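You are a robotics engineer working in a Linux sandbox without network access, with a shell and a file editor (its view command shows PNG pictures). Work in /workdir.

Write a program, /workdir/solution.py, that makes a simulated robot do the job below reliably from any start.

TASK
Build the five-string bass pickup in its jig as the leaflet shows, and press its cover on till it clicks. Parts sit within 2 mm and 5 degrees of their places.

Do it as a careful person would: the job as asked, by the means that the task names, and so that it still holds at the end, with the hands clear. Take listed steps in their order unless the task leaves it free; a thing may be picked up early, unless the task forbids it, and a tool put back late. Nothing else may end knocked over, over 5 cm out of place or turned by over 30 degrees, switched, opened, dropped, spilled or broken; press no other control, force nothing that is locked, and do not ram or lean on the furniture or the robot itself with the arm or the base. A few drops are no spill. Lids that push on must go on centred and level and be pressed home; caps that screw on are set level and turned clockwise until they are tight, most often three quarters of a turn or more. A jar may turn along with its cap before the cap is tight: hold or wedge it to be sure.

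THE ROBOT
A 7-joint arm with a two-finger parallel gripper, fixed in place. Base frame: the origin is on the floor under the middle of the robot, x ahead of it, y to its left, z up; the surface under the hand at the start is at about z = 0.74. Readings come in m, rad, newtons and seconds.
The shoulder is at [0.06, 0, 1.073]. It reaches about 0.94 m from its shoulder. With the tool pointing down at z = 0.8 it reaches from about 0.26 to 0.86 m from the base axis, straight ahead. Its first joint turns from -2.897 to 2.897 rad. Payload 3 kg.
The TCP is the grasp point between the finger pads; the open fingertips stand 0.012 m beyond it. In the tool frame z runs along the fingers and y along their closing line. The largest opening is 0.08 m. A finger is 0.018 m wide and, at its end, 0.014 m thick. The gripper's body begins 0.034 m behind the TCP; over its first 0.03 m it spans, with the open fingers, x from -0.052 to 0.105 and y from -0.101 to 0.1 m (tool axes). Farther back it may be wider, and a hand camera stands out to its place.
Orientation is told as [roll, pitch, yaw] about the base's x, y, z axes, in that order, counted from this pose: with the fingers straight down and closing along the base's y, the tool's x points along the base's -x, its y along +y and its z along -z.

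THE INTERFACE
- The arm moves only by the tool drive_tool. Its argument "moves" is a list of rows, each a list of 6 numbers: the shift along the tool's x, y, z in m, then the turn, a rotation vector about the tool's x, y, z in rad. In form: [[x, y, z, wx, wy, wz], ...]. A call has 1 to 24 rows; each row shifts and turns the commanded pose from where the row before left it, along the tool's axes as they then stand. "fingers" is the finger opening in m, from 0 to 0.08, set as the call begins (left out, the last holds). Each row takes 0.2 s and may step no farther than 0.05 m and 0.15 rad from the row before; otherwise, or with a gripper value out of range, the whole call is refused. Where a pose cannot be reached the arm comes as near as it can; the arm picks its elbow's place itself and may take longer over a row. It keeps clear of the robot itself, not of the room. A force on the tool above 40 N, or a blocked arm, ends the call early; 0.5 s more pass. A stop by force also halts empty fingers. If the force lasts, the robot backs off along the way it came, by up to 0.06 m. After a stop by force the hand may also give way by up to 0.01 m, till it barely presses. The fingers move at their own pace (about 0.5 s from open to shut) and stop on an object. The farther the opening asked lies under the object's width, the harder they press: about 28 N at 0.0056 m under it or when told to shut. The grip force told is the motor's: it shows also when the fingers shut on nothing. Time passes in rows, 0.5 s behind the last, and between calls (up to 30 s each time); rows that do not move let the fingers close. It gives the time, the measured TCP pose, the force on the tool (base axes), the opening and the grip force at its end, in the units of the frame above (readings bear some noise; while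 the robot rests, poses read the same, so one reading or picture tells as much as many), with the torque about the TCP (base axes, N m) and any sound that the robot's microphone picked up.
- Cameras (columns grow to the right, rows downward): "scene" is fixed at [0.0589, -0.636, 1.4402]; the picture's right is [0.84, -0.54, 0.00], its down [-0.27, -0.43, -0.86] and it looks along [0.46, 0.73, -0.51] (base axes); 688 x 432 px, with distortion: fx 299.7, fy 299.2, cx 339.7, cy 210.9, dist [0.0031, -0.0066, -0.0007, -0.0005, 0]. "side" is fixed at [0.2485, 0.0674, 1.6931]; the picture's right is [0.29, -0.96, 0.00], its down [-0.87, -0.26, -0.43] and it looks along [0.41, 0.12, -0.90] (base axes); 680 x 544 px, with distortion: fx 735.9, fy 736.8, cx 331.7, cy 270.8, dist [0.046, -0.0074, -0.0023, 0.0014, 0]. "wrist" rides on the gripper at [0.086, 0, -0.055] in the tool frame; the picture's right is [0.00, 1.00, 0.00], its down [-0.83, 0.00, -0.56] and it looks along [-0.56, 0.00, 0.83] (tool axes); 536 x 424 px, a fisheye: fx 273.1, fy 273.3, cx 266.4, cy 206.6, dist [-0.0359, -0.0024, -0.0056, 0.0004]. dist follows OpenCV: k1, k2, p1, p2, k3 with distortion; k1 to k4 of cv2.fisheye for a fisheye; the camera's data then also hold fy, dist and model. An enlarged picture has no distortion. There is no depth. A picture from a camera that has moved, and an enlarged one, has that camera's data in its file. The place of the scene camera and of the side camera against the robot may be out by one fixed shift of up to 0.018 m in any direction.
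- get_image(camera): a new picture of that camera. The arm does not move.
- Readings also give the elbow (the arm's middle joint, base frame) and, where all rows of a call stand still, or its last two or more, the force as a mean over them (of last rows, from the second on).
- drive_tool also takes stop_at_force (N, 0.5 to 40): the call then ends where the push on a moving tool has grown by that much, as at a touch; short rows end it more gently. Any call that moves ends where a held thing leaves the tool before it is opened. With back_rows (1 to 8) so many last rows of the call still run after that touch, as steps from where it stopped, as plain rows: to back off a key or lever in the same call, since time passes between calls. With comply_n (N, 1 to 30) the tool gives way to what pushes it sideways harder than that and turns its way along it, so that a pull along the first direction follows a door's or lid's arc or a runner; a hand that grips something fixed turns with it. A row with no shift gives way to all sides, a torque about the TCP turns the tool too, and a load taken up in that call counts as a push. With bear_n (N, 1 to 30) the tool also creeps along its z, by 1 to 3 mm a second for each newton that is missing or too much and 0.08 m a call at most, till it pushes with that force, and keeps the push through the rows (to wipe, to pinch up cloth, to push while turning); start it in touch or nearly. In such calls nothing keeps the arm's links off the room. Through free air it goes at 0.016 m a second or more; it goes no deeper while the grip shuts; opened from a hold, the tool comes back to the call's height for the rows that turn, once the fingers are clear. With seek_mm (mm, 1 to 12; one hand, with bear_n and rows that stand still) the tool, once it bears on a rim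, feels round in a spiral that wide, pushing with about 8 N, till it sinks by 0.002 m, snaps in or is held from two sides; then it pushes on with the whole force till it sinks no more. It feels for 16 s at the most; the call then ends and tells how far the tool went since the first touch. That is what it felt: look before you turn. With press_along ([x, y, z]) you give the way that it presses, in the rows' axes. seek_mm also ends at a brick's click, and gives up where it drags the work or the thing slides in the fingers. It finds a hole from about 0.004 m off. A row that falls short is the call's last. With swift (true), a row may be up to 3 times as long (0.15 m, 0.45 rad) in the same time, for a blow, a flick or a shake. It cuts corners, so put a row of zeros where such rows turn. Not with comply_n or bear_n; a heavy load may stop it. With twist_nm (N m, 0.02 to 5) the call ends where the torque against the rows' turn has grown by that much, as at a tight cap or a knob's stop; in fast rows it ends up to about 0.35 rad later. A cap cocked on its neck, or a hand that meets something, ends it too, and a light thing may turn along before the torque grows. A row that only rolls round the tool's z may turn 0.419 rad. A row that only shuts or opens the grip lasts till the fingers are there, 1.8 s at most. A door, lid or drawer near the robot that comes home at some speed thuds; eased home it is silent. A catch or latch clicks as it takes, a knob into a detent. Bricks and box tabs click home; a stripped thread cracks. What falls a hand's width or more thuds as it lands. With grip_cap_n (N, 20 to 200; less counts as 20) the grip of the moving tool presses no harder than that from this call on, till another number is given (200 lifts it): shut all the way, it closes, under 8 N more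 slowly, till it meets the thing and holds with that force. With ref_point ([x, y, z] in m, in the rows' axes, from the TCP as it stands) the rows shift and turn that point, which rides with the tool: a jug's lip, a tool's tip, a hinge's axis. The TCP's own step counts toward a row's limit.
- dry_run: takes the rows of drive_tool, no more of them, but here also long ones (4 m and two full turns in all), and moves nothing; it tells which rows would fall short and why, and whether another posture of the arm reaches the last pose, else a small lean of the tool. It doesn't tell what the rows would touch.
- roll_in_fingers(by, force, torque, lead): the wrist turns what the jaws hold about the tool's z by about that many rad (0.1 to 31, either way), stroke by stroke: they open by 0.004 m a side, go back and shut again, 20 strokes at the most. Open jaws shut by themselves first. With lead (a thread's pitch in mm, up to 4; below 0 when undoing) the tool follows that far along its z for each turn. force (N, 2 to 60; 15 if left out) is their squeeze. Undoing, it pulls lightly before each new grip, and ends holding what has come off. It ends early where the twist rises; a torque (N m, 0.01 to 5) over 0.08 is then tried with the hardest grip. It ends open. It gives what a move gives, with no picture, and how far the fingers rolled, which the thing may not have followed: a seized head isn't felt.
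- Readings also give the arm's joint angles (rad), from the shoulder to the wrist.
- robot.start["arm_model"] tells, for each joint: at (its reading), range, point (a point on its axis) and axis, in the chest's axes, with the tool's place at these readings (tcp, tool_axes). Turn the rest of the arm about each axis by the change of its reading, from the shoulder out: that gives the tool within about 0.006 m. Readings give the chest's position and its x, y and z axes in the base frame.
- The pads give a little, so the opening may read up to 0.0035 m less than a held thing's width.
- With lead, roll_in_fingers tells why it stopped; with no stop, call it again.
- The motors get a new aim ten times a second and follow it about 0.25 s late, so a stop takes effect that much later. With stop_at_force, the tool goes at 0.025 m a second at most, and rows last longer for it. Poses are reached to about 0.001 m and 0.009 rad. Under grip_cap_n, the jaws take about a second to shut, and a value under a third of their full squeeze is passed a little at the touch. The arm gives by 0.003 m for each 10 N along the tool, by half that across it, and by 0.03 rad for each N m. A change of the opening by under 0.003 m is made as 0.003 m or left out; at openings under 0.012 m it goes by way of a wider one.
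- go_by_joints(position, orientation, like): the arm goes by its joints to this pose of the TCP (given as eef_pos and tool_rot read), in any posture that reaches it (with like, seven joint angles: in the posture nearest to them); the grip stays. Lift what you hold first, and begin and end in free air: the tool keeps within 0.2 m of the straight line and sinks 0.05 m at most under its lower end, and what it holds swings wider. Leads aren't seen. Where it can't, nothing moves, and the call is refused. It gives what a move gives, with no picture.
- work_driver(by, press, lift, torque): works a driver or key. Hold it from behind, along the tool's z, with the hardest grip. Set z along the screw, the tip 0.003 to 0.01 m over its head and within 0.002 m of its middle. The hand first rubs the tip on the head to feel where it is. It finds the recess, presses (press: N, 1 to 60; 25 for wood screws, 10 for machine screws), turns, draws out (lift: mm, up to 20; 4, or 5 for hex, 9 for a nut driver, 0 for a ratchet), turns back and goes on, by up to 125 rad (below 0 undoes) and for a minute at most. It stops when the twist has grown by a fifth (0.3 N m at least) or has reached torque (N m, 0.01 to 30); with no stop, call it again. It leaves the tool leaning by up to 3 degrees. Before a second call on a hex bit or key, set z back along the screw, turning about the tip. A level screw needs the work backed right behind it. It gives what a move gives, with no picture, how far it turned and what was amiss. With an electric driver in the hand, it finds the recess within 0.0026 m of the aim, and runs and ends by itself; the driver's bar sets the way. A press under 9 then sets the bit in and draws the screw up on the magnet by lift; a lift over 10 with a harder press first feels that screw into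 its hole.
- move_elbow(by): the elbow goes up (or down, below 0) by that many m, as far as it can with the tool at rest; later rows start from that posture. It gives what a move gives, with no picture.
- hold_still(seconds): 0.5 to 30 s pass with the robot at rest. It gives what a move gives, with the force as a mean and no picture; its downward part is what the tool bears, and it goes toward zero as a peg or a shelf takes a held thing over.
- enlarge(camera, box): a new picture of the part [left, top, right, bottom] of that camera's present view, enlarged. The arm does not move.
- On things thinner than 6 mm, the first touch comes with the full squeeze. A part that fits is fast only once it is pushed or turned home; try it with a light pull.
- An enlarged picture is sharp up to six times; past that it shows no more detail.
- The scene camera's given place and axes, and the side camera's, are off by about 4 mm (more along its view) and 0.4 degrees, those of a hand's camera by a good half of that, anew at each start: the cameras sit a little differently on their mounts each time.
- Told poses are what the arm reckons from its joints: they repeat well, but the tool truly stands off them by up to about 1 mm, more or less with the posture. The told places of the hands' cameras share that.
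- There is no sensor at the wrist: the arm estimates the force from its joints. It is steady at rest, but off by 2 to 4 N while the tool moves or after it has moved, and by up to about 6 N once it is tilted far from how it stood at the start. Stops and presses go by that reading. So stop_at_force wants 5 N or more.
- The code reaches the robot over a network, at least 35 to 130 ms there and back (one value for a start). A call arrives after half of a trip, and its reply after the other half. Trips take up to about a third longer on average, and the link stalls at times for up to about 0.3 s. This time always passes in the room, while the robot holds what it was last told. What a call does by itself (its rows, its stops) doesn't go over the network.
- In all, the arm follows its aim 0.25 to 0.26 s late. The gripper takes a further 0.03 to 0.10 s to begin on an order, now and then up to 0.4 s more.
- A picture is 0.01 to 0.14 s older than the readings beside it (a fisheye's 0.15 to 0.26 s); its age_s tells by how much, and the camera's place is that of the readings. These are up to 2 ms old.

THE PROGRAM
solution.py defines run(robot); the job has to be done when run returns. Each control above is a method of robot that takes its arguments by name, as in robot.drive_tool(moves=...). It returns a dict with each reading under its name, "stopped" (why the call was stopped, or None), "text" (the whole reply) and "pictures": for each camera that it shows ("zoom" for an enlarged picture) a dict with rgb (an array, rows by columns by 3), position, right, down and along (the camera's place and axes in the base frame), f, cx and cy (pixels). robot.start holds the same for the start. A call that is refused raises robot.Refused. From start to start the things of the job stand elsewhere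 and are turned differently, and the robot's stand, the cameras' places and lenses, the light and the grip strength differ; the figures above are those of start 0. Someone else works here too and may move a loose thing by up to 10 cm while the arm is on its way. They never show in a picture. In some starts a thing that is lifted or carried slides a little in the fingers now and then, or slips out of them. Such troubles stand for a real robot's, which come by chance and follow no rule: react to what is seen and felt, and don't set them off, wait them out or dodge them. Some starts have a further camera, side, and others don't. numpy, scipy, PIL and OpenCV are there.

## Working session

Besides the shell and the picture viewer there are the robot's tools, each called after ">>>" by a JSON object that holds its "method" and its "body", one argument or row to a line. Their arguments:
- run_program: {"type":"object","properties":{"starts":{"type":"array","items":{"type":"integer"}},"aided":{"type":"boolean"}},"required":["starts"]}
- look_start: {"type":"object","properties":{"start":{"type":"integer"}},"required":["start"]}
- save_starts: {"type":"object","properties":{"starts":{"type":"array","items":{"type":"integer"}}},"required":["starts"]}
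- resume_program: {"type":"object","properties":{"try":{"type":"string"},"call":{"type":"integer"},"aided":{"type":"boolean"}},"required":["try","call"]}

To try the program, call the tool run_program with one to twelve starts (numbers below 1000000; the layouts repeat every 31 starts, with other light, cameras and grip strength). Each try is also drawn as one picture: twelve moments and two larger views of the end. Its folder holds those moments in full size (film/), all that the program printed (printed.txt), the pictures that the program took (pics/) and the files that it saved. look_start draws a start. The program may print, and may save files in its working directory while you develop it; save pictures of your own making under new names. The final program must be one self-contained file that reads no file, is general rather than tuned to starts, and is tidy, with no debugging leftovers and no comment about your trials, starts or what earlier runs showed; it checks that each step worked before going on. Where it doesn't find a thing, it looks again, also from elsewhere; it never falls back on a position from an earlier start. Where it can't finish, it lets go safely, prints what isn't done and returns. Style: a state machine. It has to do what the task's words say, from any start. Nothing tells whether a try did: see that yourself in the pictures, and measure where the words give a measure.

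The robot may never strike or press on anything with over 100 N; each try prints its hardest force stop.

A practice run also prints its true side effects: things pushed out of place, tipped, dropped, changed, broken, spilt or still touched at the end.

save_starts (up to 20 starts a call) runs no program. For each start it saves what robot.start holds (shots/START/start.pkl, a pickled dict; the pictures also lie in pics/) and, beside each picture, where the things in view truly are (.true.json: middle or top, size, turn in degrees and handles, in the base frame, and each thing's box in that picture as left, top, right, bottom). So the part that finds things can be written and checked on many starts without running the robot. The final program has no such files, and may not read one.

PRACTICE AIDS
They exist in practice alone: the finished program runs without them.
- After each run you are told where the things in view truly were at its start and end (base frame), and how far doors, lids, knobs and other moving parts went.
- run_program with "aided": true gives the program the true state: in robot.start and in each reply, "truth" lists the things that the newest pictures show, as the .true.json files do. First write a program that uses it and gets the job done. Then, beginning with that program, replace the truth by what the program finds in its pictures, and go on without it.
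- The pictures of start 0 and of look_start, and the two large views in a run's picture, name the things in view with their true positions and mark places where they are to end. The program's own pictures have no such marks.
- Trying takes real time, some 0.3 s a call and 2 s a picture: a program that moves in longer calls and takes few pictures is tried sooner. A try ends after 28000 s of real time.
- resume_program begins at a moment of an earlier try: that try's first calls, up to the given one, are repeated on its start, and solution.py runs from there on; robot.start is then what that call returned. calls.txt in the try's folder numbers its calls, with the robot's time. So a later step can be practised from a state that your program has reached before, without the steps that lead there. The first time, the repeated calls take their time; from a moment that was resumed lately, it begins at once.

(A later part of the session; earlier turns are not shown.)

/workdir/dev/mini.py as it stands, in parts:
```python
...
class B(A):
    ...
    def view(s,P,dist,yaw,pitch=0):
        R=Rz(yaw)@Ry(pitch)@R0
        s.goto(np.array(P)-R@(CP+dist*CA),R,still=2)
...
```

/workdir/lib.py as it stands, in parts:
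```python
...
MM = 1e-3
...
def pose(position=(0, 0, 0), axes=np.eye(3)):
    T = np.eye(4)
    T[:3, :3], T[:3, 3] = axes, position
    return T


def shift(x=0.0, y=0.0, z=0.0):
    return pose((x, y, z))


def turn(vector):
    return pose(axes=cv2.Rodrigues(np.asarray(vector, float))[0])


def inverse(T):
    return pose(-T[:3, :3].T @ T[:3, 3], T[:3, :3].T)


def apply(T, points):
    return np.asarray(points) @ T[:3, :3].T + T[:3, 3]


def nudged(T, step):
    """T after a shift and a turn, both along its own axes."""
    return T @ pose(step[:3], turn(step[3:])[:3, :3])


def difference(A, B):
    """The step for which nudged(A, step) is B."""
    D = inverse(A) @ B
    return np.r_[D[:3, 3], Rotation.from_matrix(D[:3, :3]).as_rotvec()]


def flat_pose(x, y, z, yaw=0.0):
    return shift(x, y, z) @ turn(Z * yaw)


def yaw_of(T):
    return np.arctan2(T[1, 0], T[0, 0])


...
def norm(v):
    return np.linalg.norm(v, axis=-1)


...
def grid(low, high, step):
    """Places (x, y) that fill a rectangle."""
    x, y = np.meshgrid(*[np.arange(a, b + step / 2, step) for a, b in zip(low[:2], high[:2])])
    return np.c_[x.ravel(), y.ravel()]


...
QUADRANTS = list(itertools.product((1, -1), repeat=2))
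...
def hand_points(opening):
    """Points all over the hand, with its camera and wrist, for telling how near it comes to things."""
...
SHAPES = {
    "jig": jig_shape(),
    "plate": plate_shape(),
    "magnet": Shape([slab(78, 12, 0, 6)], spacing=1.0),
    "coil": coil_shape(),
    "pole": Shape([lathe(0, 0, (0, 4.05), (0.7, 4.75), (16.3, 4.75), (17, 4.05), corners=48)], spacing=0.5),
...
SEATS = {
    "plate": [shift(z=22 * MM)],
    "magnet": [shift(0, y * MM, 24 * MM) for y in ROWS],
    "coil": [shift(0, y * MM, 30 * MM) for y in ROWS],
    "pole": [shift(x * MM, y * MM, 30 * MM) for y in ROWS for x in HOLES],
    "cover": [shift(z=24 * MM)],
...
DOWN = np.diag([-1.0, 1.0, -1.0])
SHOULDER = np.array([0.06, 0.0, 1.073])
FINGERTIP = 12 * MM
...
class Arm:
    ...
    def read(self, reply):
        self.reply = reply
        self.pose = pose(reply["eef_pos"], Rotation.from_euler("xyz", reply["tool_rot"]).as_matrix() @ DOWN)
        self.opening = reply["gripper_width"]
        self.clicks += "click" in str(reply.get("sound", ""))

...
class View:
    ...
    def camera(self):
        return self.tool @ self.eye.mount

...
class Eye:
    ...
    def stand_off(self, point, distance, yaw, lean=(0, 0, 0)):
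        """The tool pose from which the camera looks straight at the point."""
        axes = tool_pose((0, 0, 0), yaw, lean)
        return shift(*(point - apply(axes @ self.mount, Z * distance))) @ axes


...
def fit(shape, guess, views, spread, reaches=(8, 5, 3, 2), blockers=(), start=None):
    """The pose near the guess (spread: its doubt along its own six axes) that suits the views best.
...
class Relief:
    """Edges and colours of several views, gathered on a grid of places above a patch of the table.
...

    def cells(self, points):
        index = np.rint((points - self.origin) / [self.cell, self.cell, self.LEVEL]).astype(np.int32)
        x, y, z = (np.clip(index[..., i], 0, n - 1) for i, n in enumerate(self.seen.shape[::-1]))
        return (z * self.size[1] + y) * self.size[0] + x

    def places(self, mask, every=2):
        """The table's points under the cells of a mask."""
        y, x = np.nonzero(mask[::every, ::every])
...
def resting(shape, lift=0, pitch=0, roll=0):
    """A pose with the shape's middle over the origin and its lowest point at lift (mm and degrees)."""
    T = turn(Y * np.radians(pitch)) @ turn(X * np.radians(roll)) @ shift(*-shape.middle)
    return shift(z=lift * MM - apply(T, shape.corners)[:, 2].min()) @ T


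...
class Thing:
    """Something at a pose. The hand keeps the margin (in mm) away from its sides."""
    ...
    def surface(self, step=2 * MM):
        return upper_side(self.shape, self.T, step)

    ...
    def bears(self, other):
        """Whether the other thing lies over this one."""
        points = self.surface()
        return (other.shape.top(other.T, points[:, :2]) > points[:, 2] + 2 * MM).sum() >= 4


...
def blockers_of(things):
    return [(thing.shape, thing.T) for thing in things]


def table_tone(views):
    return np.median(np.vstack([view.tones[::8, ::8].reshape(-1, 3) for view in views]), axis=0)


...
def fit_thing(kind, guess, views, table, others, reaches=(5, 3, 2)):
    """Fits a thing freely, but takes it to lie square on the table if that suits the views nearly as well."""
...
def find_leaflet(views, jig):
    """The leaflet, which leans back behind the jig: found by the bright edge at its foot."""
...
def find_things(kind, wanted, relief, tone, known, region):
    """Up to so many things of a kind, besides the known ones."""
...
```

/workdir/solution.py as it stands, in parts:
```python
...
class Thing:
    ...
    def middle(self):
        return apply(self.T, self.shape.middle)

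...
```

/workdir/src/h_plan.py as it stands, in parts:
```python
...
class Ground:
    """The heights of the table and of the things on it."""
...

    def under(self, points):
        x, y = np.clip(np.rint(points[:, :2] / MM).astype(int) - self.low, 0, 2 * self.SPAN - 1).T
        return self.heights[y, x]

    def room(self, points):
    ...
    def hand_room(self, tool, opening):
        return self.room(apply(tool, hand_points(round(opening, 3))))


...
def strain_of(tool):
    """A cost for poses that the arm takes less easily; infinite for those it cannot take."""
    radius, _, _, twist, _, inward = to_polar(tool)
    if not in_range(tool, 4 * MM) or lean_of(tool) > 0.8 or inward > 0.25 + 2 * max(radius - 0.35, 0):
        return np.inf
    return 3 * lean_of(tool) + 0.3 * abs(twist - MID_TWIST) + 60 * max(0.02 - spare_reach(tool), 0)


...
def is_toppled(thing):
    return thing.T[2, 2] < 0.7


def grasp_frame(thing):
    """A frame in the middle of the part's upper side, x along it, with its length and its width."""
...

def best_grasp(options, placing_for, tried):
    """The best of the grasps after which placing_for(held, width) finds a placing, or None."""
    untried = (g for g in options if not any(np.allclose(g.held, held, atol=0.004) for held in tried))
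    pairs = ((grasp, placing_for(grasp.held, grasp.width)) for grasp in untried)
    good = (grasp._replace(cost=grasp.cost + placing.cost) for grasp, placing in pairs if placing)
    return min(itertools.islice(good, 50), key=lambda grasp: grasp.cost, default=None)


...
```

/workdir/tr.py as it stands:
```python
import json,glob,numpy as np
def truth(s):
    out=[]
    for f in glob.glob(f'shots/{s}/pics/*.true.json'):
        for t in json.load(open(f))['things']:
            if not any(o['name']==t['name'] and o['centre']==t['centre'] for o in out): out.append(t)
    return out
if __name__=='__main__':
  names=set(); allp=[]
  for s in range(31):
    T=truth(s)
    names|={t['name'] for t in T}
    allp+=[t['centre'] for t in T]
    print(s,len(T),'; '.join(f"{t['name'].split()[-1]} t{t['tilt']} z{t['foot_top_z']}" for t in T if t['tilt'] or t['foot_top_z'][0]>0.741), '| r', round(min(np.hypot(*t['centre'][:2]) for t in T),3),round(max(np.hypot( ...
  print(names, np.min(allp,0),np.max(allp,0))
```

View /workdir/start0/pics/000_side.png

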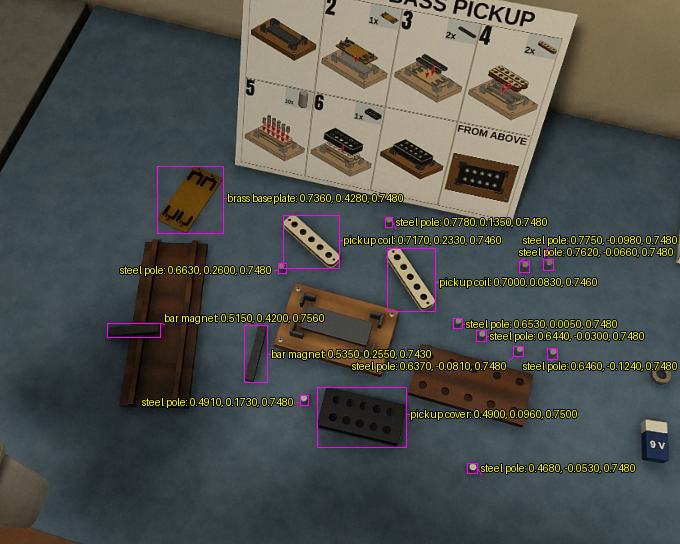

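```bash
cd /workdir && cat dev/e5.py && head -c 5000 runs/017_start0/printed.txt; python - <<'E'
import json,glob,collections
from tr import truth
c=collections.defaultdict(list)
for s in range(31):
    for t in truth(s): c[t['name']].append((t['foot_top_z'][1]-0.74,t['size']))
for k,v in c.items(): print(k,len(v),round(max(a for a,b in v),3),v[0][1])
E
```

```text
def run(robot):
    arm=Arm(robot)
    G=tool_pose((0.6,0.16,0.85),0.3); arm.travel(G,rest=4); arm.aim=G
    p0=arm.pose
    def pr(tag,L): print(tag,' '.join(f"({a[0]:.1f},{a[1]:.1f},{a[2]:.1f})" for a in L))
    for name,d in (('x',X),('y',Y),('z',Z)):
        L=[]
        for i in range(1,13):
            arm.follow([shift(*(d*i*0.25e-3))@G],rest=2); L.append((arm.pose-p0)[:3,3]*1e3)
        pr('step '+name,L); arm.follow([G],rest=2)
    for name,d in (('x',X),('y',Y)):
        L=[]
        for i in range(0,9):
            g=shift(*(d*i*0.25e-3))@G
            arm.follow([shift(z=0.006)@g,g],rest=2); L.append((arm.pose-p0)[:3,3]*1e3)
        pr('hop '+name,L)
    L=[]
    for i in range(0,9):
        g=G@turn(Z*i*0.002); arm.follow([g],rest=2); L.append(difference(p0,arm.pose)[3:]*1e3)
    pr('yaw',L); L=[]
    for i in range(0,9):
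        g=G@turn(X*i*0.002); arm.follow([g],rest=2); L.append(difference(p0,arm.pose)[3:]*1e3)
    pr('roll',L); L=[]
    for i in range(0,9):
        g=shift(*(X*i*0.25e-3))@G; arm.follow([g],rest=2,comply_n=30); L.append((arm.pose-p0)[:3,3]*1e3)
    pr('comply x',L); L=[]
    for i in range(0,9):
        g=shift(*(X*i*0.25e-3))@G; arm.follow([shift(z=0.003)@g],rest=0); arm.follow(line(arm.aim,g,1e-3),rest=2,stop_at_force=10); L.append((arm.pose-p0)[:3,3]*1e3)
    pr('stopf x',L)
step x (-0.1,0.1,0.0) (-0.1,0.1,0.0) (0.4,0.1,0.0) (0.5,0.1,-0.2) (0.5,0.0,-0.2) (0.5,0.0,-0.2) (1.6,-0.3,-0.4) (1.6,-0.3,-0.4) (1.7,-0.3,-0.4) (1.7,-0.3,-0.4) (2.4,-0.3,-0.3) (2.4,-0.3,-0.3)
step y (-0.9,0.0,-0.4) (-0.9,0.0,-0.3) (-0.2,0.8,-0.4) (-0.2,0.8,-0.3) (-0.2,0.8,-0.3) (-0.2,0.8,-0.3) (-0.2,0.8,-0.3) (-0.4,1.9,-0.4) (-0.4,1.9,-0.3) (-0.4,1.9,-0.3) (-0.4,1.9,-0.4) (0.1,2.8,-0.2)
step z (0.3,-0.3,-0.5) (0.3,-0.3,-0.5) (0.3,-0.3,0.5) (0.3,-0.3,0.5) (0.3,-0.3,0.5) (0.3,-0.3,0.5) (0.3,-0.2,1.4) (0.3,-0.2,1.4) (0.3,-0.2,1.4) (0.3,-0.2,1.4) (0.4,-0.2,1.4) (0.3,-0.4,2.4)
hop x (-0.1,-0.5,-1.0) (0.0,-0.5,-0.8) (0.2,-0.5,-0.5) (0.2,-0.6,-0.6) (0.4,-0.6,-0.6) (0.4,-0.9,-0.4) (0.5,-0.9,-0.4) (1.7,-0.9,-0.7) (1.7,-0.9,-0.6)
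hop y (-0.5,-0.6,-1.1) (-0.3,-0.6,-0.8) (-0.4,-0.5,-0.8) (-0.4,-0.5,-0.7) (0.3,0.1,-1.1) (0.2,0.2,-1.1) (0.1,0.3,-0.7) (-0.3,0.7,-1.1) (-0.2,0.7,-0.6)
yaw (-2.0,0.0,0.0) (0.0,0.0,0.0) (-2.0,0.0,0.0) (-2.0,0.0,0.0) (-2.0,0.0,0.0) (-0.0,-1.0,9.0) (-2.0,-1.0,9.0) (-0.0,-1.0,9.0) (-2.0,-1.0,9.0)
roll (-2.0,0.0,0.0) (0.0,0.0,0.0) (0.0,0.0,0.0) (5.0,-6.0,1.0) (5.0,-6.0,1.0) (5.0,-6.0,1.0) (5.0,-6.0,1.0) (5.0,-6.0,1.0) (12.0,1.0,-0.0)
comply x (0.1,-1.2,-0.5) (0.1,-1.2,-0.5) (0.1,-1.2,-0.5) (0.1,-1.2,-0.5) (1.1,-1.0,-0.6) (1.1,-0.9,-0.6) (1.1,-0.9,-0.6) (1.1,-0.9,-0.6) (1.1,-0.9,-0.6)
stopf x (-0.2,-1.3,-0.5) (-0.1,-1.2,-0.3) (0.0,-1.2,-0.8) (0.5,-1.2,-0.9) (0.2,-1.2,-0.9) (1.0,-1.3,-0.9) (0.8,-1.4,-0.8) (1.4,-1.6,-0.7) (1.4,-1.7,-0.6)
brass baseplate 31 0.041 [0.105, 0.051, 0.016]
bar magnet 62 0.032 [0.078, 0.012, 0.006]
pickup coil 62 0.04 [0.1, 0.022, 0.012]
steel pole 310 0.025 [0.01, 0.01, 0.017]
pickup cover 31 0.021 [0.105, 0.051, 0.021]
```

```bash
cd /workdir && python - <<'E'
import re
p='src/h_plan.py'; s=open(p).read()
s=s.replace('''    untried = (g for g in options if not any(np.allclose(g.held, held, atol=0.004) for held in tried))
''','''    untried = (grasp for grasp in options if not is_among(grasp.tool, tried))
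''')
s=s.replace('''def best_grasp(options''','''def is_among(tool, tools):
    return any((np.abs(difference(tool, other)) < np.repeat([2 * MM, 0.06], 3)).all() for other in tools)


def best_grasp(options''')
s+='''

# ---------------------------------------------------------------- tipping over a part that lies on its side

def tipping_path(thing, ground):
    """(tool poses, opening) with which the sides of the fingers push the part over its far lower edge, or None."""
    _, _, thickness = grasp_frame(thing)
    height = thing.shape.high[1] - thing.shape.low[1]
    opening, found = 14 * MM, []
    for side, facing, pitch in itertools.product((0, np.pi), (0, np.pi), (0, -12, 12, -24, 24)):
        pivot = flat_pose(*thing.middle[:2], ground.table, yaw_of(thing.T) + side) @ shift(y=thickness / 2)
        touched = np.array([0, -thickness, height - 4.5 * MM])
        places = [touched + [0, -5 * MM, 20 * MM], touched - 5 * MM * Y]
        places += [apply(turn(-X * angle), touched) + Z * angle * MM for angle in np.radians(range(0, 56, 5))]
        axes = pivot @ turn(Z * (np.pi / 2 + facing)) @ turn(Y * np.radians(pitch)) @ pose(axes=DOWN)
        axes = pose(axes=axes[:3, :3])
        tips = apply(axes, hand_points(opening))
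        tips = tips[tips[:, 2] < tips[:, 2].min() + 4 * MM]
        lead = apply(axes, Z * FINGERTIP) * [1, 1, 0] + Z * tips[:, 2].min()
        lead += pivot[:3, 1] * ((tips - lead) @ pivot[:3, 1]).max()
        tools = [shift(*(apply(pivot, place) - lead)) @ axes for place in places]
        fallen = apply(pivot, grid((-0.052, 0), (0.052, height + 3 * MM), 2 * MM) @ np.eye(2, 3))
        if ground.under(fallen).max() < ground.table + MM and all(ground.hand_room(T, opening) > MM for T in tools):
            found.append((max(map(strain_of, tools)), tools))
    cost, tools = min(found, key=lambda way: way[0], default=(np.inf, None))
    return (tools, opening) if cost < np.inf else None
'''
open(p,'w').write(s)
E
cat > src/i_bench.py <<'E'


# ---------------------------------------------------------------- what is known of the bench

class Bench:
    """The jig, the parts built into it, and all that lies round it."""

    def __init__(self, jig):
        self.jig, self.table = jig, jig[2, 3]
        self.frame = Thing("jig", jig, margin=1)
        self.leaflet, self.stands, self.loose = [], [], []
        self.built = {}
        self.empty_places = []

    def things(self, without=None):
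        things = [self.frame, *self.leaflet, *self.stands, *self.built.values(), *self.loose]
        return [thing for thing in things if thing is not without]

    def ground(self, without=None):
        return Ground(self.jig, self.things(without))

    def near(self, point, without=None, distance=0.2):
        return [thing for thing in self.things(without) if norm(thing.middle - point) < distance]

    def free_seats(self, kind):
        return [index for index in range(len(SEATS[kind])) if (kind, index) not in self.built]

    def next_kind(self):
        return next((kind for kind in SEATS if self.free_seats(kind)), None)

    def shortfall(self, kind):
        return len(self.free_seats(kind)) - sum(thing.kind == kind for thing in self.loose)

    def build(self, kind, index):
        self.built[kind, index] = Thing(kind, self.jig @ SEATS[kind][index], margin=1, built=True)

    def take_stock(self, views, reach):
        """Finds all that lies within reach (along and across the jig) afresh."""
        def region(places):
            return (np.abs((places - self.jig[:2, 3]) @ self.jig[:2, :2] + [0, 0.03]) < reach).all(axis=1)

        leaflet = find_leaflet(views, self.jig)
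        self.leaflet, self.stands, self.loose = [leaflet] if leaflet else self.leaflet, [], []
        bounds = apply(self.jig, [(a * (reach[0] + 0.06), b * (reach[1] + 0.03) - 0.03, 0) for a, b in QUADRANTS])
        relief = Relief(views, bounds.min(axis=0), bounds.max(axis=0), self.table, blockers=blockers_of(self.leaflet))
        tone = table_tone(views)
        for kind in ("tray", "holder"):
            self.stands += find_things(kind, 1, relief, tone, self.things(), region)
        for kind in ("plate", "cover", "coil", "magnet", "pole"):
            wanted = len(self.free_seats(kind))
            doubts = [place for other, place in self.empty_places if other == kind]
            found = find_things(kind, wanted + len(doubts), relief, tone, self.things(), region) if wanted else []
            found.sort(key=lambda thing: sum(norm(thing.middle - place) < 8 * MM for place in doubts))
            self.loose += found[:wanted]

    def is_on_work(self, thing):
        """Whether a loose thing lies where the pickup is built."""
        points = apply(inverse(self.jig), thing.surface())
        return (np.abs(points[:, :2]) < [54 * MM, 27 * MM]).all(axis=1).any()

    def uppermost(self, thing):
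        """The thing itself, or the loose thing that has to come off it first."""
        return next((other for other in self.loose if other is not thing and thing.bears(other)
                     and other.middle[2] > thing.middle[2]), thing)

    def seat_goals(self, kind):
        """The poses that the next part of this kind may take in the jig."""
        yaws = np.radians(range(0, 360, 15) if kind == "pole" else (0, 180))
        seat = self.jig @ SEATS[kind][self.free_seats(kind)[0]]
        return [seat @ turn(Z * yaw) for yaw in yaws]

    def table_goals(self, part, ground):
        """Poses at which the part would rest on the table with room all round it."""
        if part.kind == "pole":
            pitches = (12, -12, 168, 192) if is_toppled(part) else (0,)
            attitudes = [resting(part.shape, pitch=pitch) for pitch in pitches]
        else:
            attitudes = [resting(part.shape, roll=90 if is_toppled(part) else 0)]
        places = apply(self.jig, grid((-0.3, -0.24), (0.3, 0.12), 15 * MM) @ np.eye(2, 3))
        places = places[np.abs(norm((places - SHOULDER)[:, :2]) - 0.56) < 0.16]
        gaps = cv2.distanceTransform((ground.heights < self.table + MM).astype(np.uint8), cv2.DIST_L2, 3) * MM
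        goals = []
        for yaw in np.radians(range(0, 360, 30)):
            outline = apply(turn(Z * yaw) @ attitudes[0], part.shape.points[::10])
            room = gaps[ground.cells((places[:, None] + outline).reshape(-1, 3))].reshape(len(places), -1).min(axis=1)
            merit = np.minimum(room, 45 * MM) - 0.03 * norm(places - part.middle)
            if room.max() > 12 * MM:
                spot = flat_pose(*places[merit.argmax()], yaw)
                goals += [(room[merit.argmax()], spot @ attitude) for attitude in attitudes]
        most = max((room for room, _ in goals), default=0)
        return [goal for room, goal in goals if room > min(0.7 * most, 35 * MM)]


# ---------------------------------------------------------------- close looks

def reaches_in(view, point, doubt):
    """How far (in pixels, pass by pass) edges are sought for a thing that may be off by doubt."""
    first = doubt * view.focal / norm(view.camera[:3, 3] - point)
    return np.geomspace(max(first, 4), 2, 4)


def spread_of(kind, doubt, angle):
    return np.r_[np.full(3, doubt), angle, angle, 0.001 if kind == "pole" else angle]


def best_fit(kind, guess, views, spread, doubt, blockers, steps=((0,) * 6,), enough=0.7):
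    """The best fit that is reached from the guess or from some steps away from it."""
    best = guess, 0.0
    for step in steps:
        start = nudged(guess, np.asarray(step, float))
        reaches = reaches_in(views[-1], guess[:3, 3], doubt)
        best = max(best, fit(SHAPES[kind], start, views, spread, reaches, blockers), key=lambda found: found[1])
        if best[1] > enough:
            break
    return best


def vantages(eye, point, ground, twists):
    """Tool poses from which the hand camera looks down on a point, the best first."""
    azimuth = np.arctan2(*(point - SHOULDER)[1::-1])
    for distance, pitch, twist in itertools.product((0.2, 0.28), (15, 0, -15, -28), twists):
        yaw = azimuth + np.radians(twist)
        stand = eye.stand_off(point, distance, yaw, apply(turn(Z * yaw), Y * np.radians(pitch)))
        if strain_of(stand) < np.inf and ground.hand_room(stand, 0.08) > 25 * MM:
            yield stand


def seen_again(part, view, bench):
    """The part as a close view shows it, near where it was thought to be."""
    others = bench.near(part.middle, without=part)
    reaches = reaches_in(view, part.middle, 3 * MM)
    best = None
    for x, y in ((0, 0), (4, 0), (-4, 0), (0, 4), (0, -4)):
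        thing = fit_thing(part.kind, shift(x * MM, y * MM) @ part.T, [view], bench.table, others, reaches)
        best = thing if best is None or thing.agreement > best.agreement else best
        if best.agreement > 0.7:
            break
    return best
E
python - <<'E'
p='/workdir/src/h_plan.py'; s=open(p).read()
s=s.replace('''    def under(self, points):
        x, y = np.clip(np.rint(points[:, :2] / MM).astype(int) - self.low, 0, 2 * self.SPAN - 1).T
        return self.heights[y, x]
''','''    def cells(self, points):
        x, y = np.clip(np.rint(points[:, :2] / MM).astype(int) - self.low, 0, 2 * self.SPAN - 1).T
        return y, x

    def under(self, points):
        return self.heights[self.cells(points)]
''')
open(p,'w').write(s)
E
```

```text
(no output)
```

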